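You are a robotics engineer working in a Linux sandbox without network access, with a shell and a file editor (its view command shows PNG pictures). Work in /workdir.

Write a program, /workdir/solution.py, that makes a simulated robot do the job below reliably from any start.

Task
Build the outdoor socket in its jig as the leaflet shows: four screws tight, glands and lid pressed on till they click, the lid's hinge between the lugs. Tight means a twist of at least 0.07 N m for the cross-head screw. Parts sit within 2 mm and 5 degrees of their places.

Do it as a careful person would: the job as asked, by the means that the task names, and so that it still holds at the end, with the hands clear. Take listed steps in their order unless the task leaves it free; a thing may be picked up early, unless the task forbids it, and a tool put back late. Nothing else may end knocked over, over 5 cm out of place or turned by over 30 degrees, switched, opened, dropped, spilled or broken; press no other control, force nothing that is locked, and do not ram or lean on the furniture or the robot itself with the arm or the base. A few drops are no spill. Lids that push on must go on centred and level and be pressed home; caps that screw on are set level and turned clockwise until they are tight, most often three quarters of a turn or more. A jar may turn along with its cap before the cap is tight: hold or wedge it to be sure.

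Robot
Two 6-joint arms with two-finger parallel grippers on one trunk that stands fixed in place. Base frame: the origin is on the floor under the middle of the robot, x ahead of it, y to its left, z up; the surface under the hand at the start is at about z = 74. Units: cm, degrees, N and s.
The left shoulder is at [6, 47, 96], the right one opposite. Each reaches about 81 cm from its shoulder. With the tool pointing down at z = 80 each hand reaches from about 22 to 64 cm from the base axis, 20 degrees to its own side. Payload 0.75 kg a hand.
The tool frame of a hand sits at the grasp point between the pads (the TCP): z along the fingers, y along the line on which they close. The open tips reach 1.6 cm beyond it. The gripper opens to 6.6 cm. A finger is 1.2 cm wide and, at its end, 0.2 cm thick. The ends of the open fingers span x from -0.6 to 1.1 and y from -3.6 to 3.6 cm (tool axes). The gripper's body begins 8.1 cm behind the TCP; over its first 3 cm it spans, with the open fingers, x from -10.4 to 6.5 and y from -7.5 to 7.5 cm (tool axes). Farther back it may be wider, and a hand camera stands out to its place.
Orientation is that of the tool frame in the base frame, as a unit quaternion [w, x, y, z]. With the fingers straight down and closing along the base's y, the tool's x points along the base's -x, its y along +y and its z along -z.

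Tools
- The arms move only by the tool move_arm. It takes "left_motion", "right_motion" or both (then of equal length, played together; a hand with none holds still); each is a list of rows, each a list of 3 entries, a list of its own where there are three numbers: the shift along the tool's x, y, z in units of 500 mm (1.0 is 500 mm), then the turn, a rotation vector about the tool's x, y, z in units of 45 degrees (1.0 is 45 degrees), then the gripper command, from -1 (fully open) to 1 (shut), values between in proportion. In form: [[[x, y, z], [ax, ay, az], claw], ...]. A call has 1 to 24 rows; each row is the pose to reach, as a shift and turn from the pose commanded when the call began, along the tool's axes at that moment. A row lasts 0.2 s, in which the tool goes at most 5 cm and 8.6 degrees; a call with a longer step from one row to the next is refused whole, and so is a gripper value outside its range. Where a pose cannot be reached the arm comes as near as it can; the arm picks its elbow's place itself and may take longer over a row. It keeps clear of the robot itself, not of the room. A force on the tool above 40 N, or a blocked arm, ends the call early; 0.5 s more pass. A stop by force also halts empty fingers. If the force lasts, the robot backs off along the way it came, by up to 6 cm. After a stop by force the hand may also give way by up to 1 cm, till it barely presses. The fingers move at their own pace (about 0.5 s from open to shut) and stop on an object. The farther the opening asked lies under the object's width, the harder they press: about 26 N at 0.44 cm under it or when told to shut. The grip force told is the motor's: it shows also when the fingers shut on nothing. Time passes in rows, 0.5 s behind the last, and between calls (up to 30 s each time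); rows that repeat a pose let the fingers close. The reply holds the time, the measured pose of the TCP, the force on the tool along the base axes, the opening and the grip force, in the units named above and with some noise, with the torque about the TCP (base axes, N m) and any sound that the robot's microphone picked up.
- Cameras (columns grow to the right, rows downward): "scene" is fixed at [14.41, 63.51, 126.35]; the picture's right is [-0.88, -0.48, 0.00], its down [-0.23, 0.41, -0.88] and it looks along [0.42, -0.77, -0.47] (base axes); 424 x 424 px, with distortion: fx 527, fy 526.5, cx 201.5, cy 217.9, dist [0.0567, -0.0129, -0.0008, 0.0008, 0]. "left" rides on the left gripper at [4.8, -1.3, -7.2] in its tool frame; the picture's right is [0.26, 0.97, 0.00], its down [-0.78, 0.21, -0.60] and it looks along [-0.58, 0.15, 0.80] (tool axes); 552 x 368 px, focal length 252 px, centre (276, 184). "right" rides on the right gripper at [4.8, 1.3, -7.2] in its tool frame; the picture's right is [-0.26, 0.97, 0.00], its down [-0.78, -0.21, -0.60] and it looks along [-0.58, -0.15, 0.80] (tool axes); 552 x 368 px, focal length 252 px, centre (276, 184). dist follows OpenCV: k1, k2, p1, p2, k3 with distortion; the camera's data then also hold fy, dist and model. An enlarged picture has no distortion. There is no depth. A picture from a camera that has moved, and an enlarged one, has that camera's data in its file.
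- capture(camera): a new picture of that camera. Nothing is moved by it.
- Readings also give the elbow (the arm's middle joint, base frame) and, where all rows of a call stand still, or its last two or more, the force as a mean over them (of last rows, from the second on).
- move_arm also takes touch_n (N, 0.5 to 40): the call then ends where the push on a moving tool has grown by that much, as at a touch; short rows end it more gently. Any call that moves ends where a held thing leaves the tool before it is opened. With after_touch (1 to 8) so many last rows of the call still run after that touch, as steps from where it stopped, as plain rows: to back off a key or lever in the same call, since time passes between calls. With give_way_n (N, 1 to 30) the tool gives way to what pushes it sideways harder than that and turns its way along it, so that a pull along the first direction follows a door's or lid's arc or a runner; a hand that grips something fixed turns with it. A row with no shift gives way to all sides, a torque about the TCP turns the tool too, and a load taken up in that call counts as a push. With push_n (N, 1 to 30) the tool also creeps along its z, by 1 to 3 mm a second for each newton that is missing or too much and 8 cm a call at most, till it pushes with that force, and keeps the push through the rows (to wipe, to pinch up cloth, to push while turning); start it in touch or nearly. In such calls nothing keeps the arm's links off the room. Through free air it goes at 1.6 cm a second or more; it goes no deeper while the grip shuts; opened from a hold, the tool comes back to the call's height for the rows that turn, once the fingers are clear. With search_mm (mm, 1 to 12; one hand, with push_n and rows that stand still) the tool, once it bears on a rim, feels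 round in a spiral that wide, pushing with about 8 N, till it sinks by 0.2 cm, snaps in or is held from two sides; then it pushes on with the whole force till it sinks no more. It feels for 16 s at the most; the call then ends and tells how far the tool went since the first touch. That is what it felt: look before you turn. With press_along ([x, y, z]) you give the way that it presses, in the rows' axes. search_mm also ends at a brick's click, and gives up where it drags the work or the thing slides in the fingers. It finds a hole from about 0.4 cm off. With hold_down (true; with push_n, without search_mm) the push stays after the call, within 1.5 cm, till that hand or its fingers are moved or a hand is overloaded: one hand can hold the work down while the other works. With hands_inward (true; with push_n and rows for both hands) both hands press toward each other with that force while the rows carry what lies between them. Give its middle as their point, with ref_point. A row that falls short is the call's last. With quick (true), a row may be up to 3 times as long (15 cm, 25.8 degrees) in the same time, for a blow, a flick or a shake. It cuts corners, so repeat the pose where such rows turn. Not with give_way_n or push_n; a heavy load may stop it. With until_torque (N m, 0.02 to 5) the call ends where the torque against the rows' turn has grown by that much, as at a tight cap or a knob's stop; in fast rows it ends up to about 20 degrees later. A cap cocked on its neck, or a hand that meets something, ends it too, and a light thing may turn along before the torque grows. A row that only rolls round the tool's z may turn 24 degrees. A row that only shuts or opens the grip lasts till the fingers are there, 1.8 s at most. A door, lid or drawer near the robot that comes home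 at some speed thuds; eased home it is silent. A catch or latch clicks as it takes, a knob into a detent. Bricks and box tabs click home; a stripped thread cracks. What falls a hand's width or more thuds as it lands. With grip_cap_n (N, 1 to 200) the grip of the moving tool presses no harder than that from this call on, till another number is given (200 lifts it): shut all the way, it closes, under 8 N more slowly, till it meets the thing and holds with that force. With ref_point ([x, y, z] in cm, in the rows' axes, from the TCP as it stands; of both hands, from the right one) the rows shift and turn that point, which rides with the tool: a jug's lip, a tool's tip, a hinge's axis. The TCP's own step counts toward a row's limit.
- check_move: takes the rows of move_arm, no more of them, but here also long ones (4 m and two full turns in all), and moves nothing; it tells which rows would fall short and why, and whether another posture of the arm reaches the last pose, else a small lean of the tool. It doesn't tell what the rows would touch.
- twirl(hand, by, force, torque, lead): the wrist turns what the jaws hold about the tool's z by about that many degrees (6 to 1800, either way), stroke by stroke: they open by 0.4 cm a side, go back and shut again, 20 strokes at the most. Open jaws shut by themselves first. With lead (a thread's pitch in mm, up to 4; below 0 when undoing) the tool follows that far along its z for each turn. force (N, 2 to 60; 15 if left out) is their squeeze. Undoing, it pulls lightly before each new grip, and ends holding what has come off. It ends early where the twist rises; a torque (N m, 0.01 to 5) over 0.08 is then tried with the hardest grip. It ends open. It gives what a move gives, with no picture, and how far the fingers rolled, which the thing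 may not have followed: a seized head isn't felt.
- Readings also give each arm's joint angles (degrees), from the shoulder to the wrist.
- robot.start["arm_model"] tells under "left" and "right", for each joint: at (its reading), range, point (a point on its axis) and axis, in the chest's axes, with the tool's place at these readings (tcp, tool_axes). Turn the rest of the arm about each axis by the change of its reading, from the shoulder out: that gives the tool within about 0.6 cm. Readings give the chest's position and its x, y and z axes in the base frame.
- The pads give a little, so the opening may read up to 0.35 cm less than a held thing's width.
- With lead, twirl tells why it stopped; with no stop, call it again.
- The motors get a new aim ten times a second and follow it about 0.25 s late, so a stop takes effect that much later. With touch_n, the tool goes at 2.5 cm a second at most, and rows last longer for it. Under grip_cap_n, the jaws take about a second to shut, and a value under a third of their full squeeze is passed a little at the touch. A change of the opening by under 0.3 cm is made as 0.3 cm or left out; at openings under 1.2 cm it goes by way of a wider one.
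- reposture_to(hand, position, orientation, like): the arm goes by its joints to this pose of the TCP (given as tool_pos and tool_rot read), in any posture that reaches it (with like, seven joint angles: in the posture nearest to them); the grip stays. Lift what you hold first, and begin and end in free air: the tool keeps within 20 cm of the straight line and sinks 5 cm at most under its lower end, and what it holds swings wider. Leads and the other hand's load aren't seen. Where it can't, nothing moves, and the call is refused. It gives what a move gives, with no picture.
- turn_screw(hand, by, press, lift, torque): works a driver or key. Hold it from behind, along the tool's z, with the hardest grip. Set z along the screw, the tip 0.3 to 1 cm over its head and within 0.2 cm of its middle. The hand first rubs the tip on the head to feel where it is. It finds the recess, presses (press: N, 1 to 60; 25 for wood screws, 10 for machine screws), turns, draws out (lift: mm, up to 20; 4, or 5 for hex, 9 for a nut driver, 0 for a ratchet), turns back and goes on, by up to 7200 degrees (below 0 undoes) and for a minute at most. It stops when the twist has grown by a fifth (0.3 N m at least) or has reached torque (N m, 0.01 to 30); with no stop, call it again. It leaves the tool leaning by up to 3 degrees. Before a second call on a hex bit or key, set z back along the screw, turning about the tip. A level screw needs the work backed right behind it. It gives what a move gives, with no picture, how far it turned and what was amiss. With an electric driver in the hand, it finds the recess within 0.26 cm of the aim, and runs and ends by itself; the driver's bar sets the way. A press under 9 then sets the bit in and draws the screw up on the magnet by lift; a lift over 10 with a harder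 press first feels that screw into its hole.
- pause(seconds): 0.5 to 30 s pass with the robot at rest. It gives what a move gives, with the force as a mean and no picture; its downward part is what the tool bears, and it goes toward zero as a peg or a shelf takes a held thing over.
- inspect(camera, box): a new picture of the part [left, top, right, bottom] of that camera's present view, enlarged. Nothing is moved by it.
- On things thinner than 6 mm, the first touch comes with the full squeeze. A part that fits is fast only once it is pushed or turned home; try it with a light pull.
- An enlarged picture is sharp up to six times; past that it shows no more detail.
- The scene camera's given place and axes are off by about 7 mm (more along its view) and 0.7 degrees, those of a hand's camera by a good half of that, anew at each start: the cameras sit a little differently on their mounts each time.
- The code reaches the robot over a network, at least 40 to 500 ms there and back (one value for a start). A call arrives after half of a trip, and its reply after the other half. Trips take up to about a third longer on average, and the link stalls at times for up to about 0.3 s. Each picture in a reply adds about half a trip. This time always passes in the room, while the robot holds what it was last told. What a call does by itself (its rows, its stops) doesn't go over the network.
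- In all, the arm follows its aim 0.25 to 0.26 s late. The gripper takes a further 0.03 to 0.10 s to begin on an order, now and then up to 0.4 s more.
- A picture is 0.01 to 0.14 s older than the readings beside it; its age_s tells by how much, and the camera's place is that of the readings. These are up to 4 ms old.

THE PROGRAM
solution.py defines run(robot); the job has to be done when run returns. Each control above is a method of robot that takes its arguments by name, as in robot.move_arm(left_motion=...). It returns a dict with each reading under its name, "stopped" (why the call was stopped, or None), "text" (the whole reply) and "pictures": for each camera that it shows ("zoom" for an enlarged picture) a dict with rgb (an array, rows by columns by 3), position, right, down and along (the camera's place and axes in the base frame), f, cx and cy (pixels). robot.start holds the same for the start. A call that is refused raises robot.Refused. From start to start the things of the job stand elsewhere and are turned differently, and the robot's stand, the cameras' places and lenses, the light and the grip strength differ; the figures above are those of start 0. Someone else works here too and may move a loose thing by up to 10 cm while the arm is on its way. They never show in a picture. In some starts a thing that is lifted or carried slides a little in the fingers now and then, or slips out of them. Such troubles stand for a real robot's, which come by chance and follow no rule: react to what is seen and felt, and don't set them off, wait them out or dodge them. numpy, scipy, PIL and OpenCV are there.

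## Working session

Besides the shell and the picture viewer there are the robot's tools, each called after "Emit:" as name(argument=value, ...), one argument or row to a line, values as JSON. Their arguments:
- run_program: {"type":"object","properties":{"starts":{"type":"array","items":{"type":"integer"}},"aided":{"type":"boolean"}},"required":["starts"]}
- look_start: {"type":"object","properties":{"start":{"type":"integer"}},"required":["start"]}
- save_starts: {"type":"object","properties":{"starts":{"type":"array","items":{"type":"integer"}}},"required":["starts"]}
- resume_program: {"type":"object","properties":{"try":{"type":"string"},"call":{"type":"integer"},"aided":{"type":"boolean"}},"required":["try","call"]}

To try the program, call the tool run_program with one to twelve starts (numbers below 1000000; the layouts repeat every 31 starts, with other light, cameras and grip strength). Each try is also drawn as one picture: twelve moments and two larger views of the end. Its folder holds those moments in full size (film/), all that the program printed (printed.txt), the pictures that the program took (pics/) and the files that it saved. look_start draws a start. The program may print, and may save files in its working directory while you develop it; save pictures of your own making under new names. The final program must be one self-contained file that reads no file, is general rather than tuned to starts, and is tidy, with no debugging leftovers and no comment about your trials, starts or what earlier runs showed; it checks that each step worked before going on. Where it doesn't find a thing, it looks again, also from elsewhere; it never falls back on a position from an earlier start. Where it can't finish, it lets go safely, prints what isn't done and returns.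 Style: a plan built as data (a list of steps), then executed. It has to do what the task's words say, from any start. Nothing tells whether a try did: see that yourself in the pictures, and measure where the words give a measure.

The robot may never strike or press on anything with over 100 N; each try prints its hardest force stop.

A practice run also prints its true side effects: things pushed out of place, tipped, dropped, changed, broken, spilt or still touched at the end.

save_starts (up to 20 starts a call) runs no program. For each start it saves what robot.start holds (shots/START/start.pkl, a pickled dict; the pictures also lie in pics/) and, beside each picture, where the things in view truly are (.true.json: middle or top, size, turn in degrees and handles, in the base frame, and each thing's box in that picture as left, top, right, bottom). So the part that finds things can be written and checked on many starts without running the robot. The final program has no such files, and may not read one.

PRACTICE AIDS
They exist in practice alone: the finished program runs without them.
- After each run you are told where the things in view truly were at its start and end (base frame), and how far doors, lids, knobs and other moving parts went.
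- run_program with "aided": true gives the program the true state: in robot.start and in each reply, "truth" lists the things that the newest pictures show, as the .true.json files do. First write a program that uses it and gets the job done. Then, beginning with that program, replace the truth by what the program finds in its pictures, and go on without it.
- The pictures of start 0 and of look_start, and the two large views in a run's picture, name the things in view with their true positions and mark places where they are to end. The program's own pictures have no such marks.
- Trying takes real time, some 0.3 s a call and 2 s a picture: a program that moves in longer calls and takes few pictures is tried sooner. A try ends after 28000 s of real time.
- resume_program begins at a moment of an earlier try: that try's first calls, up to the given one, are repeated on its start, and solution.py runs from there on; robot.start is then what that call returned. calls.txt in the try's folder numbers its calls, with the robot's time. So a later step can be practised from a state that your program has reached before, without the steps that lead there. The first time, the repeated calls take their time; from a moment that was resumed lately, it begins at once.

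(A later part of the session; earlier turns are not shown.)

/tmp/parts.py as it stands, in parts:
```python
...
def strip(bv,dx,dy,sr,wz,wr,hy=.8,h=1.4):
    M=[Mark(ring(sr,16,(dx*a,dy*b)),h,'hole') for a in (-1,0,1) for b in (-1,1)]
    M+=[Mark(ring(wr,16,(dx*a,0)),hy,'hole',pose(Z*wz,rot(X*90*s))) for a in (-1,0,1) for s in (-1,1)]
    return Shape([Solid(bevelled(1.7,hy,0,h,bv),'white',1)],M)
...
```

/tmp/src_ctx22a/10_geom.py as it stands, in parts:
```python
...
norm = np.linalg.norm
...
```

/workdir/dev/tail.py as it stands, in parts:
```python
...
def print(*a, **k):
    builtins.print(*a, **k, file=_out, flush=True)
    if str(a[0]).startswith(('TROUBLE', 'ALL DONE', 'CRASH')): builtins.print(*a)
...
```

Emit:
run_program(
  starts=[291,292,293,294,295,296,297,298,299,300,301,302],
  aided=true,
)

```text
start 291: the program ran to its end; ended at 1727 s after 974 calls; force stops 0; side effects: none; picture: runs/079_start291/film.png
truly, at the start (base frame, cm): large socket box middle [38.4, -6.4, 76.5], turned -95.0 degrees; terminal strip middle [57.0, 5.2, 74.7], turned -121.0 degrees; large gasket middle [36.1, 21.7, 75.4], turned -87.0 degrees; large socket insert middle [38.8, 9.2, 76.2], turned -34.0 degrees; large cable gland middle [50.4, -20.4, 75.5], turned 85.0 degrees; large cable gland middle [49.7, -27.6, 75.5], turned 85.0 degrees; cross-head screw middle [46.4, -18.2, 75.2], turned 85.0 degrees; large socket lid middle [48.8, 25.8, 74.6], turned -80.0 degrees; gasket rest middle [36.1, 21.7, 74.6], turned -87.0 degrees; electric cross screwdriver middle [60.2, -22.3, 89.9], turned -96.0 degrees; way bar (green end pushed in: it drives in; red: o middle [59.8, -22.3, 84.8], slid to 0.5 (shut -0.5, open 0.5); screw stand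 middle [48.1, -23.9, 74.6], turned -95.0 degrees; cross screwdriver middle [59.4, -30.6, 84.1], turned -96.0 degrees; spring clip middle [45.4, 43.4, 77.7], turned -90.0 degrees; tool block middle [59.9, -26.6, 77.5], turned -96.0 degrees; terminal cover middle [55.9, 39.5, 75.0], turned -90.0 degrees
truly, at the end (base frame, cm): large socket box middle [50.4, -5.0, 77.9], turned -90.0 degrees; terminal strip middle [50.5, -5.0, 76.4], turned 180.0 degrees; large gasket middle [50.4, -5.0, 80.5], turned 0.0 degrees; large socket insert middle [50.5, -5.0, 79.9], turned -90.0 degrees; large cable gland middle [50.4, -1.8, 77.3], turned 180.0 degrees; large cable gland middle [50.4, -8.3, 77.3], turned 0.0 degrees; cross-head screw middle [52.7, -2.8, 80.4], turned -77.0 degrees; cross-head screw middle [52.7, -7.3, 80.4], turned -20.0 degrees; cross-head screw middle [48.2, -2.8, 80.4], turned -39.0 degrees; cross-head screw middle [48.2, -7.3, 80.4], turned -100.0 degrees; large socket lid middle [50.4, -5.0, 81.6], turned -89.0 degrees; gasket rest middle [36.0, 21.7, 74.6], turned -87.0 degrees; spring clip middle [45.4, 43.4, 77.7], turned -90.0 degrees; electric cross screwdriver middle [60.2, -22.1, 89.9], turned -96.0 degrees; cross screwdriver middle [59.3, -30.7, 84.1], turned -96.0 degrees; screw stand middle [49.1, -23.5, 74.6], turned -94.0 degrees
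truly, parts that move: way bar (green end pushed in: it drives in; red: o slides from -5 (shut) to 5 (open) mm: 5 at the start, 5 to 5 on the way, 5 at the end; electric cross screwdriver shaft turns from 0 (shut) to 360 (open) degrees: -0 at the start, -9406.5 to 3.5 on the way, -9406.5 at the end
ALL DONE

start 292: the program ran to its end; ended at 1556 s after 971 calls; force stops 0; side effects: none; picture: runs/079_start292/film.png
truly, at the start (base frame, cm): large socket box middle [50.4, 9.2, 76.5], turned -70.0 degrees; terminal strip middle [34.0, 29.6, 74.7], turned -116.0 degrees; large gasket middle [39.8, 19.0, 75.4], turned -82.0 degrees; large socket insert middle [38.8, 6.7, 76.2], turned 143.0 degrees; large cable gland middle [47.0, -19.9, 75.5], turned 86.0 degrees; large cable gland middle [46.5, -27.0, 75.5], turned 86.0 degrees; cross-head screw middle [42.9, -17.8, 75.2], turned 86.0 degrees; cross-head screw middle [42.7, -21.3, 75.2], turned 86.0 degrees; cross-head screw middle [42.4, -24.9, 75.2], turned 86.0 degrees; cross-head screw middle [42.2, -28.5, 75.2], turned 86.0 degrees; large socket lid middle [62.4, 15.6, 74.6], turned 136.0 degrees; electric cross screwdriver middle [61.2, -19.1, 89.9], turned -90.0 degrees; way bar (green end pushed in: it drives in; red: o middle [60.7, -19.1, 84.8], slid to 0.5 (shut -0.5, open 0.5); cross screwdriver middle [61.3, -27.4, 84.1], turned -90.0 degrees; screw stand middle [44.7, -23.4, 74.6], turned -94.0 degrees; electric cross screwdriver shaft middle [61.3, -19.1, 79.5], turned to -0.0 degrees (shut 0.0, open 360.0)
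truly, at the end (base frame, cm): large socket box middle [50.4, -5.0, 77.9], turned 90.0 degrees; terminal strip middle [50.4, -5.0, 76.4], turned -180.0 degrees; large gasket middle [50.4, -5.0, 80.5], turned 0.0 degrees; large socket insert middle [50.6, -5.0, 79.9], turned -90.0 degrees; large cable gland middle [50.4, -1.7, 77.3], turned 0.0 degrees; large cable gland middle [50.4, -8.3, 77.3], turned 0.0 degrees; cross-head screw middle [52.7, -2.7, 80.4], turned 176.0 degrees; cross-head screw middle [52.7, -7.3, 80.4], turned -108.0 degrees; cross-head screw middle [48.1, -2.7, 80.4], turned 161.0 degrees; cross-head screw middle [48.1, -7.3, 80.4], turned -173.0 degrees; large socket lid middle [50.4, -5.0, 81.6], turned -90.0 degrees; spring clip middle [45.4, 43.4, 77.7], turned -90.0 degrees; gasket rest middle [39.7, 19.2, 74.6], turned -82.0 degrees; screw stand middle [45.0, -23.2, 74.6], turned -95.0 degrees; spring clip middle [45.4, 47.8, 77.7], turned -90.0 degrees; electric cross screwdriver middle [61.0, -18.9, 89.9], turned -75.0 degrees
truly, parts that move: way bar (green end pushed in: it drives in; red: o slides from -5 (shut) to 5 (open) mm: 5 at the start, 5 to 5 on the way, 5 at the end; electric cross screwdriver shaft turns from 0 (shut) to 360 (open) degrees: -0 at the start, -9681.9 to 2.2 on the way, -9681.9 at the end
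TROUBLE in 7 lay the gasket on the box : the gasket slipped out of the fingers
ALL DONE

start 293: the program ran to its end; ended at 1560 s after 929 calls; force stops 0; side effects: none; picture: runs/079_start293/film.png
truly, at the start (base frame, cm): large socket box middle [37.6, 3.3, 76.5], turned 36.0 degrees; terminal strip middle [58.9, 5.9, 74.7], turned -68.0 degrees; large gasket middle [46.7, 27.1, 75.4], turned -81.0 degrees; large socket insert middle [39.5, 16.9, 76.2], turned 11.0 degrees; large cable gland middle [41.5, -18.2, 75.5], turned 64.0 degrees; large cable gland middle [38.3, -24.6, 75.5], turned 64.0 degrees; cross-head screw middle [38.5, -14.7, 75.2], turned 64.0 degrees; cross-head screw middle [36.9, -17.9, 75.2], turned 64.0 degrees; cross-head screw middle [35.3, -21.2, 75.2], turned 64.0 degrees; cross-head screw middle [33.8, -24.4, 75.2], turned 64.0 degrees; large socket lid middle [56.8, 17.2, 74.6], turned -67.0 degrees; gasket rest middle [46.7, 27.1, 74.6], turned -81.0 degrees; screw stand middle [38.0, -20.6, 74.6], turned -116.0 degrees; electric cross screwdriver middle [62.0, -20.3, 89.9], turned -89.0 degrees; way bar (green end pushed in: it drives in; red: o middle [61.5, -20.3, 84.8], slid to 0.5 (shut -0.5, open 0.5); cross screwdriver middle [62.3, -28.6, 84.1], turned -89.0 degrees
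truly, at the end (base frame, cm): large socket box middle [50.5, -4.9, 77.9], turned 90.0 degrees; terminal strip middle [50.4, -5.0, 76.4], turned 0.0 degrees; large gasket middle [50.4, -4.9, 80.5], turned 180.0 degrees; large socket insert middle [50.6, -4.9, 79.9], turned -90.0 degrees; large cable gland middle [50.5, -1.7, 77.3], turned 0.0 degrees; large cable gland middle [50.5, -8.2, 77.3], turned -180.0 degrees; cross-head screw middle [52.7, -2.7, 80.4], turned -51.0 degrees; cross-head screw middle [52.7, -7.2, 80.4], turned -163.0 degrees; cross-head screw middle [48.2, -2.7, 80.4], turned 99.0 degrees; cross-head screw middle [48.2, -7.2, 80.4], turned 32.0 degrees; large socket lid middle [50.5, -4.9, 81.6], turned -90.0 degrees; screw stand middle [38.9, -21.5, 74.6], turned -120.0 degrees; spring clip middle [45.4, 43.4, 77.7], turned -90.0 degrees; gasket rest middle [46.7, 27.1, 74.6], turned -81.0 degrees; spring clip middle [45.4, 47.8, 77.7], turned -90.0 degrees; electric cross screwdriver middle [62.3, -20.0, 89.9], turned -88.0 degrees
truly, parts that move: way bar (green end pushed in: it drives in; red: o slides from -5 (shut) to 5 (open) mm: 5 at the start, 5 to 5 on the way, 5 at the end; electric cross screwdriver shaft turns from 0 (shut) to 360 (open) degrees: -0 at the start, -9540.8 to -0 on the way, -9540.8 at the end
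ALL DONE

start 294: the program ran to its end; ended at 1697 s after 932 calls; force stops 0; side effects: none; picture: runs/079_start294/film.png
truly, at the start (base frame, cm): large socket box middle [34.5, 2.6, 76.5], turned 46.0 degrees; terminal strip middle [56.9, 0.4, 74.7], turned 47.0 degrees; large gasket middle [44.5, 13.0, 75.4], turned -90.0 degrees; large socket insert middle [64.0, 25.2, 76.2], turned 179.0 degrees; large cable gland middle [41.9, -30.4, 75.5], turned 57.0 degrees; large cable gland middle [37.9, -36.5, 75.5], turned 57.0 degrees; cross-head screw middle [39.4, -26.6, 75.2], turned 57.0 degrees; cross-head screw middle [37.4, -29.6, 75.2], turned 57.0 degrees; large socket lid middle [55.0, 16.0, 74.6], turned 122.0 degrees; electric cross screwdriver middle [58.1, -29.1, 89.9], turned -89.0 degrees; way bar (green end pushed in: it drives in; red: o middle [57.6, -29.1, 84.8], slid to 0.5 (shut -0.5, open 0.5); cross screwdriver middle [58.4, -37.5, 84.1], turned -89.0 degrees; electric cross screwdriver shaft middle [58.1, -29.1, 79.5], turned to -0.0 degrees (shut 0.0, open 360.0); screw stand middle [38.2, -32.4, 74.6], turned -123.0 degrees; gasket rest middle [44.5, 13.0, 74.6], turned -90.0 degrees; tool block middle [58.3, -33.3, 77.5], turned -89.0 degrees
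truly, at the end (base frame, cm): large socket box middle [50.4, -15.0, 77.9], turned -90.0 degrees; terminal strip middle [50.3, -15.1, 76.4], turned 0.0 degrees; large gasket middle [50.4, -15.1, 80.5], turned 0.0 degrees; large socket insert middle [50.5, -15.1, 79.9], turned -90.0 degrees; large cable gland middle [50.4, -11.8, 77.3], turned 180.0 degrees; large cable gland middle [50.3, -18.3, 77.3], turned 180.0 degrees; cross-head screw middle [52.6, -12.8, 80.4], turned 144.0 degrees; cross-head screw middle [52.6, -17.3, 80.4], turned 170.0 degrees; cross-head screw middle [48.1, -12.8, 80.4], turned 49.0 degrees; cross-head screw middle [48.1, -17.3, 80.4], turned 56.0 degrees; large socket lid middle [50.3, -15.1, 81.6], turned -91.0 degrees; screw stand middle [38.2, -32.3, 74.6], turned -122.0 degrees; spring clip middle [45.4, 33.4, 77.7], turned -90.0 degrees; spring clip middle [45.4, 37.8, 77.7], turned -90.0 degrees; electric cross screwdriver middle [58.4, -28.9, 89.9], turned -98.0 degrees; pillar thumb nut middle [45.4, 42.2, 76.7], turned 90.0 degrees
truly, parts that move: way bar (green end pushed in: it drives in; red: o slides from -5 (shut) to 5 (open) mm: 5 at the start, 5 to 5 on the way, 5 at the end; electric cross screwdriver shaft turns from 0 (shut) to 360 (open) degrees: -0 at the start, -9857.9 to -0 on the way, -9855.3 at the end
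ALL DONE

start 295: the program ran to its end; ended at 1897 s after 1114 calls; force stops 0; side effects: none; picture: runs/079_start295/film.png
truly, at the start (base frame, cm): large socket box middle [30.8, 3.9, 76.5], turned 41.0 degrees; terminal strip middle [50.5, 17.2, 74.7], turned -91.0 degrees; large gasket middle [38.2, 30.4, 75.4], turned -73.0 degrees; large socket insert middle [59.6, -10.0, 76.2], turned 35.0 degrees; large cable gland middle [43.3, -19.3, 75.5], turned 69.0 degrees; large cable gland middle [40.7, -26.1, 75.5], turned 69.0 degrees; cross-head screw middle [40.0, -16.2, 75.2], turned 69.0 degrees; cross-head screw middle [38.7, -19.5, 75.2], turned 69.0 degrees; cross-head screw middle [37.4, -22.9, 75.2], turned 69.0 degrees; cross-head screw middle [36.2, -26.3, 75.2], turned 69.0 degrees; large socket lid middle [55.9, 9.5, 74.6], turned 80.0 degrees; electric cross screwdriver middle [58.6, -22.7, 89.9], turned -78.0 degrees; way bar (green end pushed in: it drives in; red: o middle [58.2, -22.7, 84.8], slid to 0.5 (shut -0.5, open 0.5); cross screwdriver middle [60.5, -30.8, 84.1], turned -78.0 degrees; screw stand middle [40.1, -22.1, 74.6], turned -111.0 degrees; electric cross screwdriver shaft middle [58.7, -22.6, 79.5], turned to -0.0 degrees (shut 0.0, open 360.0)
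truly, at the end (base frame, cm): large socket box middle [50.4, -5.0, 77.9], turned -90.0 degrees; terminal strip middle [50.4, -5.0, 76.4], turned 180.0 degrees; large gasket middle [50.4, -5.0, 80.5], turned 90.0 degrees; large socket insert middle [50.5, -5.1, 79.9], turned -90.0 degrees; large cable gland middle [50.4, -1.8, 77.3], turned 0.0 degrees; large cable gland middle [50.4, -8.3, 77.3], turned 180.0 degrees; cross-head screw middle [52.7, -2.8, 80.4], turned -145.0 degrees; cross-head screw middle [52.7, -7.3, 80.4], turned -167.0 degrees; cross-head screw middle [48.1, -2.8, 80.4], turned 116.0 degrees; cross-head screw middle [48.1, -7.3, 80.4], turned 121.0 degrees; large socket lid middle [50.4, -5.1, 81.6], turned -89.0 degrees; gasket rest middle [38.0, 30.5, 74.6], turned -73.0 degrees; screw stand middle [40.1, -21.8, 74.6], turned -111.0 degrees; electric cross screwdriver middle [58.7, -22.5, 89.9], turned -87.0 degrees; spring clip middle [45.4, 43.4, 77.7], turned -90.0 degrees; way bar (green end pushed in: it drives in; red: o middle [58.1, -22.6, 84.9], slid to 0.5 (shut -0.5, open 0.5)
truly, parts that move: way bar (green end pushed in: it drives in; red: o slides from -5 (shut) to 5 (open) mm: 5 at the start, 5 to 5 on the way, 5 at the end; electric cross screwdriver shaft turns from 0 (shut) to 360 (open) degrees: -0 at the start, -9790.5 to -0 on the way, -9790.5 at the end
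TROUBLE in 7 lay the gasket on the box : the gasket slipped out of the fingers
TROUBLE in 9 stand screw 1 in its hole : the screw 1 slipped out of the fingers
ALL DONE

start 296: the program ran to its end; ended at 1435 s after 902 calls; force stops 0; side effects: none; picture: runs/079_start296/film.png
truly, at the start (base frame, cm): large socket box middle [37.1, 7.0, 76.5], turned 173.0 degrees; terminal strip middle [36.0, -5.3, 74.7], turned -89.0 degrees; large gasket middle [38.4, 21.4, 75.4], turned -92.0 degrees; large socket insert middle [25.8, 16.9, 76.2], turned 119.0 degrees; large cable gland middle [42.0, -23.5, 75.5], turned 86.0 degrees; large cable gland middle [41.6, -30.7, 75.5], turned 86.0 degrees; cross-head screw middle [38.0, -21.4, 75.2], turned 86.0 degrees; cross-head screw middle [37.7, -25.0, 75.2], turned 86.0 degrees; cross-head screw middle [37.5, -28.6, 75.2], turned 86.0 degrees; cross-head screw middle [37.3, -32.2, 75.2], turned 86.0 degrees; large socket lid middle [52.9, 19.7, 74.6], turned 172.0 degrees; gasket rest middle [38.4, 21.4, 74.6], turned -92.0 degrees; screw stand middle [39.8, -27.1, 74.6], turned -94.0 degrees; electric cross screwdriver middle [63.1, -25.4, 89.9], turned -110.0 degrees; way bar (green end pushed in: it drives in; red: o middle [62.6, -25.2, 84.8], slid to 0.5 (shut -0.5, open 0.5); cross screwdriver middle [60.3, -33.3, 84.1], turned -110.0 degrees
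truly, at the end (base frame, cm): large socket box middle [50.4, -5.0, 77.9], turned 90.0 degrees; terminal strip middle [50.4, -4.9, 76.4], turned 0.0 degrees; large gasket middle [50.4, -5.0, 80.5], turned -90.0 degrees; large socket insert middle [50.6, -5.0, 79.9], turned -90.0 degrees; large cable gland middle [50.4, -1.7, 77.3], turned 0.0 degrees; large cable gland middle [50.4, -8.2, 77.3], turned 180.0 degrees; cross-head screw middle [52.7, -2.7, 80.4], turned 177.0 degrees; cross-head screw middle [52.7, -7.2, 80.4], turned -156.0 degrees; cross-head screw middle [48.2, -2.7, 80.4], turned 154.0 degrees; cross-head screw middle [48.2, -7.2, 80.4], turned 59.0 degrees; large socket lid middle [50.4, -5.0, 81.6], turned -90.0 degrees; screw stand middle [39.9, -27.0, 74.6], turned -94.0 degrees; gasket rest middle [38.3, 21.4, 74.6], turned -92.0 degrees; spring clip middle [45.4, 43.4, 77.7], turned -90.0 degrees; spring clip middle [45.4, 47.8, 77.7], turned -90.0 degrees; cross screwdriver middle [60.4, -33.3, 84.1], turned -110.0 degrees
truly, parts that move: way bar (green end pushed in: it drives in; red: o slides from -5 (shut) to 5 (open) mm: 5 at the start, 5 to 5 on the way, 5 at the end; electric cross screwdriver shaft turns from 0 (shut) to 360 (open) degrees: -0 at the start, -9572.4 to 0.6 on the way, -9571.3 at the end
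ALL DONE

start 297: the program ran to its end; ended at 1308 s after 806 calls; force stops 0; side effects: none; picture: runs/079_start297/film.png
truly, at the start (base frame, cm): large socket box middle [41.2, 9.0, 76.5], turned 131.0 degrees; terminal strip middle [38.4, -3.5, 74.7], turned 76.0 degrees; large gasket middle [44.5, 32.6, 75.4], turned -95.0 degrees; large socket insert middle [36.5, -11.1, 76.2], turned 169.0 degrees; large cable gland middle [45.9, -25.0, 75.5], turned 96.0 degrees; large cable gland middle [46.6, -32.2, 75.5], turned 96.0 degrees; large socket lid middle [46.6, 22.0, 74.6], turned 105.0 degrees; gasket rest middle [44.5, 32.6, 74.6], turned -95.0 degrees; electric cross screwdriver middle [60.5, -20.8, 89.9], turned -88.0 degrees; spring clip middle [45.4, 43.4, 77.7], turned -90.0 degrees; screw stand middle [44.3, -28.9, 74.6], turned -84.0 degrees; way bar (green end pushed in: it drives in; red: o middle [60.0, -20.8, 84.8], slid to 0.5 (shut -0.5, open 0.5); terminal cover middle [55.9, 39.5, 75.0], turned -90.0 degrees; cross screwdriver middle [60.8, -29.1, 84.1], turned -88.0 degrees; spring clip middle [45.4, 47.8, 77.7], turned -90.0 degrees
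truly, at the end (base frame, cm): large socket box middle [50.4, -5.0, 77.9], turned 90.0 degrees; terminal strip middle [50.4, -5.0, 76.4], turned 0.0 degrees; large gasket middle [50.4, -5.0, 80.5], turned 90.0 degrees; large socket insert middle [50.5, -5.0, 79.9], turned -90.0 degrees; large cable gland middle [50.4, -1.8, 77.3], turned 0.0 degrees; large cable gland middle [50.4, -8.3, 77.3], turned 0.0 degrees; cross-head screw middle [52.7, -2.8, 80.4], turned -167.0 degrees; cross-head screw middle [52.7, -7.3, 80.4], turned -119.0 degrees; cross-head screw middle [48.1, -2.8, 80.4], turned 154.0 degrees; cross-head screw middle [48.1, -7.3, 80.4], turned 164.0 degrees; large socket lid middle [50.4, -5.0, 81.6], turned -90.0 degrees; screw stand middle [44.4, -28.6, 74.6], turned -86.0 degrees; spring clip middle [45.4, 43.4, 77.7], turned -90.0 degrees; gasket rest middle [44.4, 32.6, 74.6], turned -95.0 degrees; electric cross screwdriver middle [60.5, -20.6, 89.9], turned -73.0 degrees; spring clip middle [45.4, 47.8, 77.7], turned -90.0 degrees
truly, parts that move: way bar (green end pushed in: it drives in; red: o slides from -5 (shut) to 5 (open) mm: 5 at the start, 5 to 5 on the way, 5 at the end; electric cross screwdriver shaft turns from 0 (shut) to 360 (open) degrees: -0 at the start, -9575 to 0.5 on the way, -9575 at the end
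ALL DONE

start 298: the program ran to its end; ended at 1558 s after 888 calls; force stops 0; side effects: none; picture: runs/079_start298/film.png
truly, at the start (base frame, cm): large socket box middle [39.6, 9.2, 76.5], turned 72.0 degrees; terminal strip middle [50.0, 10.8, 74.7], turned -69.0 degrees; large gasket middle [43.9, 32.4, 75.4], turned -105.0 degrees; large socket insert middle [34.0, -5.7, 76.2], turned 160.0 degrees; large cable gland middle [45.4, -20.5, 75.5], turned 60.0 degrees; large cable gland middle [41.9, -26.7, 75.5], turned 60.0 degrees; cross-head screw middle [42.7, -16.8, 75.2], turned 60.0 degrees; cross-head screw middle [40.9, -20.0, 75.2], turned 60.0 degrees; cross-head screw middle [39.1, -23.1, 75.2], turned 60.0 degrees; cross-head screw middle [37.3, -26.2, 75.2], turned 60.0 degrees; large socket lid middle [61.8, 6.3, 74.6], turned -27.0 degrees; electric cross screwdriver middle [60.0, -21.7, 89.9], turned -86.0 degrees; screw stand middle [41.9, -22.7, 74.6], turned -120.0 degrees; gasket rest middle [43.9, 32.4, 74.6], turned -105.0 degrees; way bar (green end pushed in: it drives in; red: o middle [59.5, -21.7, 84.8], slid to 0.5 (shut -0.5, open 0.5); cross screwdriver middle [60.8, -30.0, 84.1], turned -86.0 degrees
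truly, at the end (base frame, cm): large socket box middle [50.4, -5.0, 77.9], turned 90.0 degrees; terminal strip middle [50.5, -5.0, 76.4], turned 0.0 degrees; large gasket middle [50.4, -5.0, 80.5], turned 90.0 degrees; large socket insert middle [50.5, -5.0, 79.9], turned -90.0 degrees; large cable gland middle [50.4, -1.7, 77.3], turned 0.0 degrees; large cable gland middle [50.4, -8.3, 77.3], turned 180.0 degrees; cross-head screw middle [52.7, -2.7, 80.4], turned -73.0 degrees; cross-head screw middle [52.7, -7.3, 80.4], turned -147.0 degrees; cross-head screw middle [48.2, -2.7, 80.4], turned 121.0 degrees; cross-head screw middle [48.2, -7.3, 80.4], turned 17.0 degrees; large socket lid middle [50.4, -5.0, 81.6], turned -89.0 degrees; screw stand middle [41.9, -22.6, 74.6], turned -119.0 degrees; gasket rest middle [43.8, 32.3, 74.6], turned -105.0 degrees; spring clip middle [45.4, 43.4, 77.7], turned -90.0 degrees; electric cross screwdriver middle [60.1, -21.5, 89.9], turned -86.0 degrees; spring clip middle [45.4, 47.8, 77.7], turned -90.0 degrees
truly, parts that move: way bar (green end pushed in: it drives in; red: o slides from -5 (shut) to 5 (open) mm: 5 at the start, 5 to 5 on the way, 5 at the end; electric cross screwdriver shaft turns from 0 (shut) to 360 (open) degrees: -0 at the start, -9425.2 to 2.1 on the way, -9421.5 at the end
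TROUBLE in 7 lay the gasket on the box : the gasket slipped out of the fingers
TROUBLE in 18 press the lid on : the lid slipped out of the fingers
ALL DONE

start 299: the program ran to its end; ended at 1449 s after 895 calls; force stops 0; side effects: none; picture: runs/079_start299/film.png
truly, at the start (base frame, cm): large socket box middle [45.0, 11.2, 76.5], turned -150.0 degrees; terminal strip middle [51.6, -14.2, 74.7], turned 73.0 degrees; large gasket middle [43.1, 26.4, 75.4], turned -70.0 degrees; large socket insert middle [55.5, 6.8, 76.2], turned 149.0 degrees; large cable gland middle [37.7, -15.6, 75.5], turned 89.0 degrees; large cable gland middle [37.5, -22.8, 75.5], turned 89.0 degrees; cross-head screw middle [33.6, -13.7, 75.2], turned 89.0 degrees; cross-head screw middle [33.5, -17.3, 75.2], turned 89.0 degrees; cross-head screw middle [33.4, -20.9, 75.2], turned 89.0 degrees; cross-head screw middle [33.3, -24.5, 75.2], turned 89.0 degrees; large socket lid middle [55.0, 16.7, 74.6], turned 153.0 degrees; electric cross screwdriver middle [60.8, -23.6, 89.9], turned -90.0 degrees; screw stand middle [35.6, -19.3, 74.6], turned -91.0 degrees; way bar (green end pushed in: it drives in; red: o middle [60.4, -23.6, 84.8], slid to 0.5 (shut -0.5, open 0.5); cross screwdriver middle [60.9, -31.9, 84.1], turned -90.0 degrees; electric cross screwdriver shaft middle [60.9, -23.6, 79.5], turned to -0.0 degrees (shut 0.0, open 360.0)
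truly, at the end (base frame, cm): large socket box middle [50.4, -5.0, 77.9], turned 90.0 degrees; large gasket middle [50.4, -5.0, 80.5], turned 90.0 degrees; large socket insert middle [50.5, -5.0, 79.9], turned -90.0 degrees; large cable gland middle [50.4, -1.7, 77.3], turned 180.0 degrees; large cable gland middle [50.4, -8.2, 77.3], turned 180.0 degrees; cross-head screw middle [52.7, -2.7, 80.4], turned -85.0 degrees; cross-head screw middle [52.7, -7.3, 80.4], turned -154.0 degrees; cross-head screw middle [48.2, -2.7, 80.4], turned 122.0 degrees; cross-head screw middle [48.2, -7.3, 80.4], turned 141.0 degrees; large socket lid middle [50.4, -5.0, 81.6], turned -90.0 degrees; screw stand middle [35.6, -18.8, 74.6], turned -92.0 degrees; gasket rest middle [43.0, 26.4, 74.6], turned -70.0 degrees; spring clip middle [45.4, 43.4, 77.7], turned -90.0 degrees; spring clip middle [45.4, 47.8, 77.7], turned -90.0 degrees; electric cross screwdriver middle [61.1, -23.5, 89.9], turned -89.0 degrees; cross screwdriver middle [60.9, -31.9, 84.1], turned -90.0 degrees
truly, parts that move: way bar (green end pushed in: it drives in; red: o slides from -5 (shut) to 5 (open) mm: 5 at the start, 5 to 5 on the way, 5 at the end; electric cross screwdriver shaft turns from 0 (shut) to 360 (open) degrees: -0 at the start, -9877.8 to -0 on the way, -9877.8 at the end
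ALL DONE

start 300: the program ran to its end; ended at 1774 s after 956 calls; force stops 0; side effects: none; picture: runs/079_start300/film.png
truly, at the start (base frame, cm): large socket box middle [31.8, -1.4, 76.5], turned 115.0 degrees; terminal strip middle [32.6, 13.7, 74.7], turned 153.0 degrees; large gasket middle [46.1, 27.3, 75.4], turned -121.0 degrees; large socket insert middle [48.7, 7.6, 76.2], turned -157.0 degrees; large cable gland middle [35.5, -18.9, 75.5], turned 114.0 degrees; large cable gland middle [38.4, -25.5, 75.5], turned 114.0 degrees; cross-head screw middle [30.9, -19.0, 75.2], turned 114.0 degrees; cross-head screw middle [32.4, -22.3, 75.2], turned 114.0 degrees; cross-head screw middle [33.9, -25.6, 75.2], turned 114.0 degrees; large socket lid middle [49.8, 16.6, 74.6], turned 2.0 degrees; gasket rest middle [46.1, 27.3, 74.6], turned -121.0 degrees; electric cross screwdriver middle [58.4, -20.4, 89.9], turned -87.0 degrees; screw stand middle [35.2, -23.1, 74.6], turned -66.0 degrees; way bar (green end pushed in: it drives in; red: o middle [57.9, -20.4, 84.8], slid to 0.5 (shut -0.5, open 0.5); cross screwdriver middle [58.9, -28.7, 84.1], turned -87.0 degrees; spring clip middle [45.4, 43.4, 77.7], turned -90.0 degrees
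truly, at the end (base frame, cm): large socket box middle [50.4, -5.0, 77.9], turned -90.0 degrees; terminal strip middle [50.4, -5.0, 76.4], turned 0.0 degrees; large gasket middle [50.4, -5.0, 80.5], turned 180.0 degrees; large socket insert middle [50.6, -5.0, 79.9], turned -90.0 degrees; large cable gland middle [50.4, -1.7, 77.3], turned -180.0 degrees; large cable gland middle [50.4, -8.3, 77.3], turned 0.0 degrees; cross-head screw middle [52.7, -2.7, 80.4], turned -37.0 degrees; cross-head screw middle [52.7, -7.3, 80.4], turned -158.0 degrees; cross-head screw middle [48.2, -2.7, 80.4], turned 150.0 degrees; cross-head screw middle [48.2, -7.3, 80.4], turned 173.0 degrees; large socket lid middle [50.4, -5.0, 81.6], turned -89.0 degrees; screw stand middle [35.6, -22.6, 74.6], turned -67.0 degrees; spring clip middle [45.4, 43.4, 77.7], turned -90.0 degrees; electric cross screwdriver middle [58.4, -20.1, 89.9], turned -86.0 degrees; gasket rest middle [46.0, 27.3, 74.6], turned -121.0 degrees; cross screwdriver middle [58.7, -28.6, 84.1], turned -86.0 degrees
truly, parts that move: way bar (green end pushed in: it drives in; red: o slides from -5 (shut) to 5 (open) mm: 5 at the start, 5 to 5 on the way, 5 at the end; electric cross screwdriver shaft turns from 0 (shut) to 360 (open) degrees: -0 at the start, -9795.7 to -0 on the way, -9794.8 at the end
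TROUBLE in 5 press in the right gland : the right arm fell short of a pose
ALL DONE

start 301: the program ran to its end; ended at 1523 s after 976 calls; force stops 0; side effects: none; picture: runs/079_start301/film.png
truly, at the start (base frame, cm): large socket box middle [34.4, 4.1, 76.5], turned 102.0 degrees; terminal strip middle [56.1, 9.0, 74.7], turned -132.0 degrees; large gasket middle [53.9, 27.9, 75.4], turned -68.0 degrees; large socket insert middle [30.8, 19.7, 76.2], turned -6.0 degrees; large cable gland middle [48.4, -23.5, 75.5], turned 96.0 degrees; large cable gland middle [49.1, -30.7, 75.5], turned 96.0 degrees; cross-head screw middle [44.0, -22.2, 75.2], turned 96.0 degrees; cross-head screw middle [44.4, -25.7, 75.2], turned 96.0 degrees; cross-head screw middle [44.8, -29.3, 75.2], turned 96.0 degrees; cross-head screw middle [45.1, -32.9, 75.2], turned 96.0 degrees; large socket lid middle [47.2, 10.1, 74.6], turned 146.0 degrees; electric cross screwdriver middle [60.4, -20.2, 89.9], turned -99.0 degrees; screw stand middle [46.8, -27.4, 74.6], turned -84.0 degrees; way bar (green end pushed in: it drives in; red: o middle [59.9, -20.1, 84.8], slid to 0.5 (shut -0.5, open 0.5); cross screwdriver middle [59.1, -28.5, 84.1], turned -99.0 degrees; gasket rest middle [53.9, 27.9, 74.6], turned -68.0 degrees
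truly, at the end (base frame, cm): large socket box middle [50.4, -5.1, 77.9], turned 90.0 degrees; terminal strip middle [50.3, -5.0, 76.4], turned -180.0 degrees; large gasket middle [50.4, -5.1, 80.5], turned 90.0 degrees; large socket insert middle [50.5, -5.0, 79.9], turned -90.0 degrees; large cable gland middle [50.4, -1.8, 77.3], turned -180.0 degrees; large cable gland middle [50.4, -8.3, 77.3], turned 0.0 degrees; cross-head screw middle [52.7, -2.8, 80.4], turned -162.0 degrees; cross-head screw middle [52.7, -7.3, 80.4], turned 95.0 degrees; cross-head screw middle [48.1, -2.8, 80.4], turned 32.0 degrees; cross-head screw middle [48.1, -7.3, 80.4], turned -139.0 degrees; large socket lid middle [50.4, -5.0, 81.6], turned -89.0 degrees; spring clip middle [45.4, 43.4, 77.7], turned -90.0 degrees; cross screwdriver middle [59.0, -28.4, 84.1], turned -99.0 degrees; screw stand middle [46.8, -27.3, 74.6], turned -85.0 degrees; spring clip middle [45.4, 47.8, 77.7], turned -90.0 degrees; electric cross screwdriver middle [60.8, -20.0, 89.9], turned -96.0 degrees
truly, parts that move: way bar (green end pushed in: it drives in; red: o slides from -5 (shut) to 5 (open) mm: 5 at the start, 5 to 5 on the way, 5 at the end; electric cross screwdriver shaft turns from 0 (shut) to 360 (open) degrees: -0 at the start, -9515.6 to 0.1 on the way, -9515.6 at the end
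TROUBLE in 4 lay the terminal strip into its pocket : the terminal strip cannot be lined up
ALL DONE

start 302: the program ran to its end; ended at 1594 s after 873 calls; force stops 0; side effects: none; picture: runs/079_start302/film.png
truly, at the start (base frame, cm): large socket box middle [38.0, -3.5, 76.5], turned 160.0 degrees; terminal strip middle [58.1, 21.1, 74.7], turned 126.0 degrees; large gasket middle [47.7, 23.5, 75.4], turned -129.0 degrees; large socket insert middle [63.2, 0.2, 76.2], turned -86.0 degrees; large cable gland middle [45.8, -23.0, 75.5], turned 73.0 degrees; large cable gland middle [43.6, -29.9, 75.5], turned 73.0 degrees; large socket lid middle [63.5, 11.0, 74.6], turned 27.0 degrees; gasket rest middle [47.7, 23.5, 74.6], turned -129.0 degrees; electric cross screwdriver middle [58.7, -20.0, 89.9], turned -78.0 degrees; way bar (green end pushed in: it drives in; red: o middle [58.3, -20.1, 84.8], slid to 0.5 (shut -0.5, open 0.5); screw stand middle [42.8, -26.0, 74.6], turned -107.0 degrees; cross screwdriver middle [60.5, -28.1, 84.1], turned -78.0 degrees; spring clip middle [45.4, 43.4, 77.7], turned -90.0 degrees; terminal cover middle [55.9, 39.5, 75.0], turned -90.0 degrees; spring clip middle [45.4, 47.8, 77.7], turned -90.0 degrees
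truly, at the end (base frame, cm): large socket box middle [50.4, -5.0, 77.9], turned 90.0 degrees; terminal strip middle [50.4, -5.1, 76.4], turned 0.0 degrees; large gasket middle [50.4, -5.0, 80.5], turned 180.0 degrees; large socket insert middle [50.5, -5.0, 79.9], turned -91.0 degrees; large cable gland middle [50.4, -1.7, 77.3], turned 0.0 degrees; large cable gland middle [50.4, -8.3, 77.3], turned 0.0 degrees; cross-head screw middle [52.7, -2.7, 80.4], turned 174.0 degrees; cross-head screw middle [52.7, -7.3, 80.4], turned -140.0 degrees; cross-head screw middle [48.1, -2.7, 80.4], turned 132.0 degrees; cross-head screw middle [48.1, -7.3, 80.4], turned 125.0 degrees; large socket lid middle [50.4, -5.0, 81.6], turned -91.0 degrees; screw stand middle [43.0, -25.6, 74.6], turned -108.0 degrees; electric cross screwdriver middle [59.1, -19.9, 89.9], turned -84.0 degrees; spring clip middle [45.4, 43.4, 77.7], turned -90.0 degrees; cross screwdriver middle [60.6, -28.0, 84.1], turned -78.0 degrees; gasket rest middle [47.7, 23.5, 74.6], turned -129.0 degrees
truly, parts that move: way bar (green end pushed in: it drives in; red: o slides from -5 (shut) to 5 (open) mm: 5 at the start, 5 to 5 on the way, 5 at the end; electric cross screwdriver shaft turns from 0 (shut) to 360 (open) degrees: -0 at the start, -9506.6 to -0 on the way, -9506.6 at the end
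ALL DONE
```

```bash
cd /workdir && export OMP_NUM_THREADS=1 OPENBLAS_NUM_THREADS=1 && python3 - <<'E'
import glob,re,numpy as np
rows=[]
for f in sorted(glob.glob('runs/079_*/dev.txt')):
    step=''
    for l in open(f):
        if l.startswith('STEP'): step=l.strip()[:30]
        if 'bearing' in l:
            v=[float(x) for x in re.findall(r'-?\d+\.?\d*(?:e-?\d+)?',l)]
            rows.append((np.linalg.norm(v[1:4]),f[5:17],step,l.strip()))
rows.sort(reverse=True)
print(len(rows))
for r in rows[:14]: print('%.1f'%r[0],*r[1:])
E
awk "/^STEP 4 /,/^STEP 5 /" runs/079_start301/dev.txt | grep -v "chi \|feel\|jaws\|MARK\|doubt\|wriggle\|review\|bearing" | cut -c1-170 | head -70
```

```text
765
11.2 079_start295 STEP 3 set the box into the ji bearing 7 [-1.5 -2.6 10.8] [-0.1   0.23  0.37] [-0.48 -1.8  -1.44  0.87  0.36  0.35]
10.3 079_start295 STEP 3 set the box into the ji bearing 6 [-1.6 -2.4  9.9] [-0.17  0.15  0.36] [-0.52 -1.71 -1.41  0.8   0.37  0.35]
9.6 079_start295 STEP 3 set the box into the ji bearing 5 [-0.8 -1.9  9.4] [-0.18  0.25  0.38] [-0.58 -1.62 -1.38  0.81  0.29  0.26]
9.4 079_start295 STEP 3 set the box into the ji bearing 2 [2.1 0.2 9.2] [0.38 0.59 1.37] [-0.77 -1.46 -1.08  0.65  0.07  0.19]
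8.9 079_start295 STEP 3 set the box into the ji bearing 4 [-1.3 -1.4  8.7] [-0.22  0.32  0.35] [-0.65 -1.54 -1.33  0.76  0.26  0.25]
8.6 079_start295 STEP 3 set the box into the ji bearing 3 [-0.6 -1.1  8.5] [-0.28  0.31  0.36] [-0.77 -1.47 -1.24  0.79  0.23  0.25]
7.3 079_start295 STEP 8 set the insert on the g bearing 3 [ 1.3 -0.6 -7.2] [ 0.01 -0.26 -0.29] [ 0.03  0.11 -0.4  -0.07  0.16 -0.06]
7.3 079_start295 STEP 8 set the insert on the g bearing 2 [ 1.9  0.  -7. ] [ 0.17 -0.39 -0.35] [ 0.06  0.02 -0.39 -0.07  0.07 -0.1 ]
7.2 079_start301 STEP 4 lay the terminal strip  bearing 3 [3.  4.3 5. ] [ 0.03 -0.08 -0.17] [-0.03  0.11  0.05 -0.03 -0.28 -0.1 ]
7.1 079_start295 STEP 8 set the insert on the g bearing 4 [ 1.6 -0.  -6.9] [-0.13 -0.18 -0.24] [ 0.03  0.13 -0.32 -0.1   0.2  -0.03]
7.0 079_start295 STEP 8 set the insert on the g bearing 5 [ 1.7 -0.1 -6.8] [-0.02 -0.07 -0.06] [ 0.01  0.17 -0.38 -0.04  0.3  -0.12]
6.8 079_start300 STEP 4 lay the terminal strip  bearing 2 [-4.6 -5.  -0.4] [-0.04 -0.13 -0.22] [-0.    0.22 -0.34  0.16  0.35 -0.23]
6.3 079_start291 STEP 12 stand screw 4 in its h bearing 3 [-2.6 -0.8  5.7] [0.04 0.26 0.29] [ 0.04 -0.3  -0.22  0.17  0.08 -0.14]
6.0 079_start293 STEP 9 stand screw 1 in its ho bearing 5 [3.6 4.8 0.5] [0.08 0.05 0.06] [-0.11  0.07 -0.05  0.21 -0.1  -0.39]
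STEP 4 lay the terminal strip into its pocket
[101] plan ('terminal strip', (False,), 'left', 22, array([-0. ,  0. ,  0.6]), 'n', array([32.,  0.]), 0, array([-0.  , -0.37, -0.93]), False)
  [109 p34] l sees terminal strip 1.00 n453 reach 1.5 d [-0.05  0.29  0.06] [-0.9 -0.5  0.2]
  [111 p35] l sees terminal strip 0.99 n636 reach 0.6 d [ 0.01 -0.01 -0.  ] [-0.3 -0.1 -0. ]
  [113 p36] l sees terminal strip 0.98 n634 reach 0.6 d [-0.01 -0.01 -0.01] [-0.2 -0.1 -0. ]
  [115 p37] l sees terminal strip 0.99 n627 reach 0.6 d [ 0.02 -0.01  0.01] [-0.1 -0.1 -0.1]
[117] settle (array([-0.01, -0.14,  0.04]), array([-0.08,  0.09, -0.15]))
  [121 p38] l sees terminal strip 0.93 n658 reach 0.3 d [0. 0. 0.] [-0.3  0.   0.2]
[121] pick (True, 3.29, array([ 0.  ,  0.09, -0.04, -0.21,  0.12,  0.31]))
  [124 p39] l sees terminal strip 0.79 n662 reach 0.2 d [-0.    0.   -0.01] [-0.   0.1 -0.1]
  [138 p40] l sees terminal strip 1.00 n447 reach 1.5 d [-0.01 -0.   -0.04] [-0.5 -0.  -0.1]
[139] plan ('terminal strip', (False,), 'right', 12, array([0.  , 0.  , 1.17]), 'n', array([50.45, -5.11]), 0, array([ 0.21, -0.  , -0.98]), True)
  [146 p41] r sees terminal strip 0.93 n342 reach 1.3 d [-0.19 -0.18 -0.12] [-0.2 -0.3 -0.3]
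  [148 p42] r sees terminal strip 0.95 n458 reach 0.4 d [-0.02 -0.01  0.01] [-0.1 -0.3  0.1]
[149] settle (array([0.1 , 0.04, 0.03]), array([-0.03, -0.27, -0.33]))
  [153 p43] r sees terminal strip 0.88 n379 reach 0.3 d [ 0.01  0.03 -0.01] [ 1.4 -0.2  0.2]
[153] pick (True, 1.49, array([-0.1 ,  0.03, -0.04,  1.43,  0.07,  0.51]))
  [156 p44] r sees terminal strip 0.94 n381 reach 0.2 d [-0.01  0.    0.01] [ 0.   0.1 -0. ]
  [157 p45] r sees jig 0.83 n1340 reach 0.3 d [-0.   -0.01  0.  ] [ 0.2 -0.1 -0. ]
  line up [0.18 0.06 2.31] [ 0.2  0.7 -0.1]
[161] settle (array([0.1 , 0.  , 0.02]), array([0.21, 0.1 , 0.14]))
  [162 p46] r sees terminal strip 0.94 n378 reach 0.2 d [-0.01  0.    0.01] [-0.   0.1 -0.1]
  [163 p47] r sees jig 0.79 n1342 reach 0.1 d [-0.01  0.    0.02] [ 0.  -0.   0.1]
  line up [0.1  0.   0.02] [ 0.2  0.2 -0. ]
  [164 p48] r sees terminal strip 0.94 n378 reach 0.2 d [-0. -0.  0.] [-0.  0. -0.]
  [165 p49] r sees jig 0.80 n1350 reach 0.1 d [0.01 0.   0.02] [ 0. -0.  0.]
  line up [0.09 0.   3.35] [ 0.2  0.2 -0. ]
[171] settle (array([-0.13, -0.16, -0.13]), array([-0.07,  0.23,  0.23]))
  [172 p50] r sees terminal strip 0.94 n191 reach 0.2 d [-0.    0.01  0.01] [ 0.1 -0.6 -0.3]
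  [173 p51] r sees jig 0.62 n993 reach 0.1 d [-0.02 -0.   -0.03] [-0.1  0.   0.1]
  line up [-0.12 -0.15 -0.09] [ 0.1 -0.5 -0.2]
[179] settle (array([ 0.17, -0.17, -0.04]), array([-0.14,  0.  , -0.26]))
  [180 p52] r sees terminal strip 0.93 n249 reach 0.2 d [ 0.01 -0.01  0.01] [-0.1 -0.1  0.1]
  [181 p53] r sees jig 0.42 n1025 reach 0.1 d [-0.04  0.02 -0.03] [0.2 0.8 0.2]
  line up [ 0.19 -0.19 -0.01] [-0.3 -0.6 -0.3]
[187] settle (array([0.13, 0.18, 0.3 ]), array([ 0.36, -0.5 , -0.12]))
  [188 p54] r sees terminal strip 0.93 n297 reach 0.2 d [0. 0. 0.] [-0.  -0.2  0.1]
  [189 p55] r sees jig 0.42 n1053 reach 0.1 d [-0.04  0.   -0.02] [0.1 0.5 0.4]
  line up [0.16 0.2  0.32] [ 0.3 -0.9 -0.2]
[195] settle (array([ 0.15, -0.17, -0.05]), array([-0.08, -0.15, -0.04]))
  [196 p56] r sees terminal strip 0.93 n248 reach 0.2 d [ 0.   -0.   -0.01] [-0.1  0.1 -0.2]
  [197 p57] r sees jig 0.42 n1032 reach 0.1 d [-0.03  0.02  0.01] [0.2 0.3 0.2]
  line up [ 0.17 -0.19 -0.07] [-0.2 -0.1 -0.3]
[203] settle (array([-0.1 , -0.1 , -0.42]), array([-0.15, -0.18, -0.01]))
  [204 p58] r sees terminal strip 0.92 n192 reach 0.2 d [0.   0.01 0.  ] [ 0.  -0.6 -0.3]
  [205 p59] r sees jig 0.43 n968 reach 0.1 d [0.02 0.01 0.  ] [ 0.  0. -0.]
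  line up [-0.12 -0.11 -0.42] [-0.1 -0.7 -0.2]
[206] settle (array([ 0.07, -0.03,  0.14]), array([ 0.1 , -0.32,  0.04]))
TROUBLE in 4 lay the terminal strip into its pocket : the terminal strip cannot be lined up
  [209 p60] r sees terminal strip 0.87 n377 reach 0.6 d [ 0.03 -0.02 -0.04] [-0.1  0.3  0.3]
  [212 p61] r sees terminal strip 0.95 n383 reach 0.2 d [-0.02  0.    0.01] [-0.   0.2  0. ]
  [213 p62] r sees jig 0.65 n1321 reach 0.2 d [-0.03 -0.05  0.06] [ 0.2 -0.7 -0.4]
  line up [-0.07  0.02  1.51] [-0.8  1.9  0.2]
[219] settle (array([0.11, 0.11, 0.4 ]), array([ 0.36,  0.09, -0.04]))
  [220 p63] r sees terminal strip 0.91 n378 reach 0.2 d [-0.01 -0.   -0.  ] [ 0.1  0.3 -0.1]
  [221 p64] r sees jig 0.64 n1309 reach 0.2 d [-0.01  0.   -0.  ] [ 0.2 -0.3 -0.1]
  line up [0.11 0.12 0.41] [ 0.4  0.6 -0.1]
[226] settle (array([-0.06,  0.04,  0.04]), array([0.1 , 0.09, 0.23]))
  [227 p65] r sees terminal strip 0.94 n380 reach 0.2 d [-0.   -0.    0.01] [-0.1 -0.2  0. ]
  [228 p66] r sees jig 0.52 n1333 reach 0.1 d [0.09 0.01 0.  ] [ 0.  -0.1  0.2]
  line up [-0.16  0.03  0.05] [ 0.  -0.   0.1]
  [229 p67] r sees terminal strip 0.94 n381 reach 0.2 d [ 0.  0. -0.] [-0. -0.  0.]
  [230 p68] r sees jig 0.52 n1333 reach 0.1 d [0.01 0.01 0.01] [ 0.  -0.1  0.1]
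  line up [-0.16  0.02  3.39] [ 0.  -0.   0.1]
[236] settle (array([ 0.11, -0.06,  0.19]), array([ 0.05, -0.37, -0.19]))
  [237 p69] r sees terminal strip 0.92 n272 reach 0.2 d [-0.01  0.01  0.01] [ 0.2 -0.1  0. ]
  [238 p70] r sees jig 0.41 n1061 reach 0.1 d [-0.07  0.03 -0.04] [-0.   0.8  0.2]
  line up [ 0.15 -0.08  0.24] [ 0.4 -1.1 -0.2]
[244] settle (array([-0.07,  0.05, -0.08]), array([-0.3 ,  0.15,  0.35]))
  [245 p71] r sees terminal strip 0.93 n201 reach 0.2 d [ 0.01  0.   -0.  ] [-0.2 -0.8 -0.3]
```

```bash
cd /workdir && awk "/^STEP 5 /,/^STEP 6 /" runs/079_start300/dev.txt | grep -v "chi \|feel\|jaws\|MARK\|doubt\|wriggle\|review\|bearing" | cut -c1-220 | head -40; python3 dev/moves.py 79
```

```text
STEP 5 press in the right gland
  [238 p68] r sees electric driver 0.79 n471 reach 0.2 d [ 0.03  0.01 -0.01] [ 0.  -0.1  0. ]
  [239 p69] r sees hole in the tool block 0.90 n71 reach 1.6 d [ 0.23 -0.07 -0.02] [-0.   0.2  0. ]
  [240 p70] r sees electric driver 0.79 n475 reach 0.2 d [ 0.01  0.   -0.  ] [ 0. -0. -0.]
  [241 p71] r sees hole in the tool block 0.90 n71 reach 0.4 d [ 0.02  0.02 -0.06] [0.  0.1 0. ]
  line up [-0.48  0.23  1.52] [0.4 0.2 0.3]
[243] settle (array([-0.03,  0.07, -0.03]), array([ 0.11, -0.14, -0.  ]))
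  [244 p72] r sees electric driver 0.78 n475 reach 0.2 d [ 0.01  0.01 -0.  ] [ 0.  -0.   0.1]
  [245 p73] r sees hole in the tool block 0.92 n71 reach 0.4 d [ 0.03  0.01 -0.06] [0. 0. 0.]
  line up [ 0.    0.11 -0.04] [ 0.1 -0.2  0.1]
[268] plan ('right gland', (False,), 'right', 57, array([-0.02,  0.13,  0.84]), 'n', array([50.78, -7.98]), -143, array([ 0.55,  0.63, -0.55]), True)
  [274 p74] r sees stand 0.81 n479 reach 1.3 d [ 0.02  0.04 -0.03] [-0.1 -0.   0.1]
  [275 p75] r sees right gland 0.95 n233 reach 0.7 d [-0.04 -0.03  0.02] [0.4 0.5 0.2]
  [277 p76] r sees right gland 0.95 n221 reach 0.4 d [0.04 0.   0.  ] [0.2 0.3 0.1]
  [279 p77] r sees right gland 0.96 n218 reach 0.4 d [-0.02 -0.01 -0.02] [0.  0.1 0.1]
  [281 p78] r sees right gland 0.95 n220 reach 0.4 d [0.08 0.02 0.01] [ 0.1  0.  -0. ]
[282] settle (array([-0.03, -0.01,  0.06]), array([-0.1 ,  0.01, -0.13]))
  [286 p79] r sees right gland 0.73 n224 reach 0.3 d [-0.09  0.19  0.04] [-3.9 -2.5  0.6]
[286] pick (True, 2.13, array([-0.01,  0.21, -0.03, -4.51, -0.73,  0.69]))
  [287] CHECK right hand would fall short: row 16 (row 16: the arm can't take that pose from this posture; short by 0.7 cm and 2.0 degrees; another posture of the arm reaches the last pose)
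  [288] CHECK right hand would fall short: row 15 (row 15: the arm can't take that pose from this posture; short by 0.7 cm and 2.0 degrees; another posture of the arm reaches the last pose)
  [292] SHORT ["right hand out of reach, approached as far as the arm can: row 7 (row 7: the arm can't take that pose from this posture; short by 1.5 cm and 4.0 degrees)"]
TROUBLE in 5 press in the right gland : the right arm fell short of a pose
  [298 p80] r sees right gland 0.76 n237 reach 0.6 d [ 0.02 -0.04 -0.02] [-3.4 -0.3 -1.9]
  [303 p81] r sees right gland 0.86 n252 reach 0.2 d [-0.05  0.01  0.07] [-3.5  0.2 -2.4]
  [304 p82] r sees jig 0.53 n771 reach 0.3 d [-0.06  0.    0.  ] [-0.4  0.3 -0.1]
  line up [-0.31 -1.28 -0.63] [-3.8  0.5 -2.4]
[306] settle (array([-0.05, -0.07,  0.01]), array([ 0.03, -0.25,  0.02]))
  [307 p83] r sees right gland 0.79 n246 reach 0.2 d [ 0.03  0.   -0.03] [-1.6  0.1 -1.5]
  [308 p84] r sees jig 0.56 n964 reach 0.2 d [-0.01  0.01 -0.06] [-0.4  0.3  0.1]
  line up [-0.01 -0.08 -0.02] [-1.4 -0.3 -1.6]
[309] settle (array([-0.05, -0.03, -0.02]), array([-0.08,  0.03, -0.24]))
  [310 p85] r sees right gland 0.80 n242 reach 0.2 d [ 0.02  0.01 -0.03] [-0.7  0.1 -0.8]
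  [311 p86] r sees jig 0.54 n985 reach 0.1 d [-0.03  0.   -0.02] [-0.3  0.3  0. ]
  line up [ 0.01 -0.03 -0.06] [-0.7 -0.  -1. ]
   press 10 [-0.03  0.03  0.01] [ -1.  -12.9  -1.5]
  [321]  heard: snap
   press 14 [-0.09  0.11  0.03] [  0.8 -13.8  -3.7]
CPU 10
STEP 6 press in the left gland
start292 large socket insert moved 8.7 between 385 394 steps 7 8 planned 386  tilt 0
start295 large socket lid moved 5.2 between 974 1002 steps 17 18 planned 997  tilt 0
start300 large socket insert moved 5.5 between 361 382 steps 6 7 planned 456 UNNOTICED tilt 0
12 runs
```

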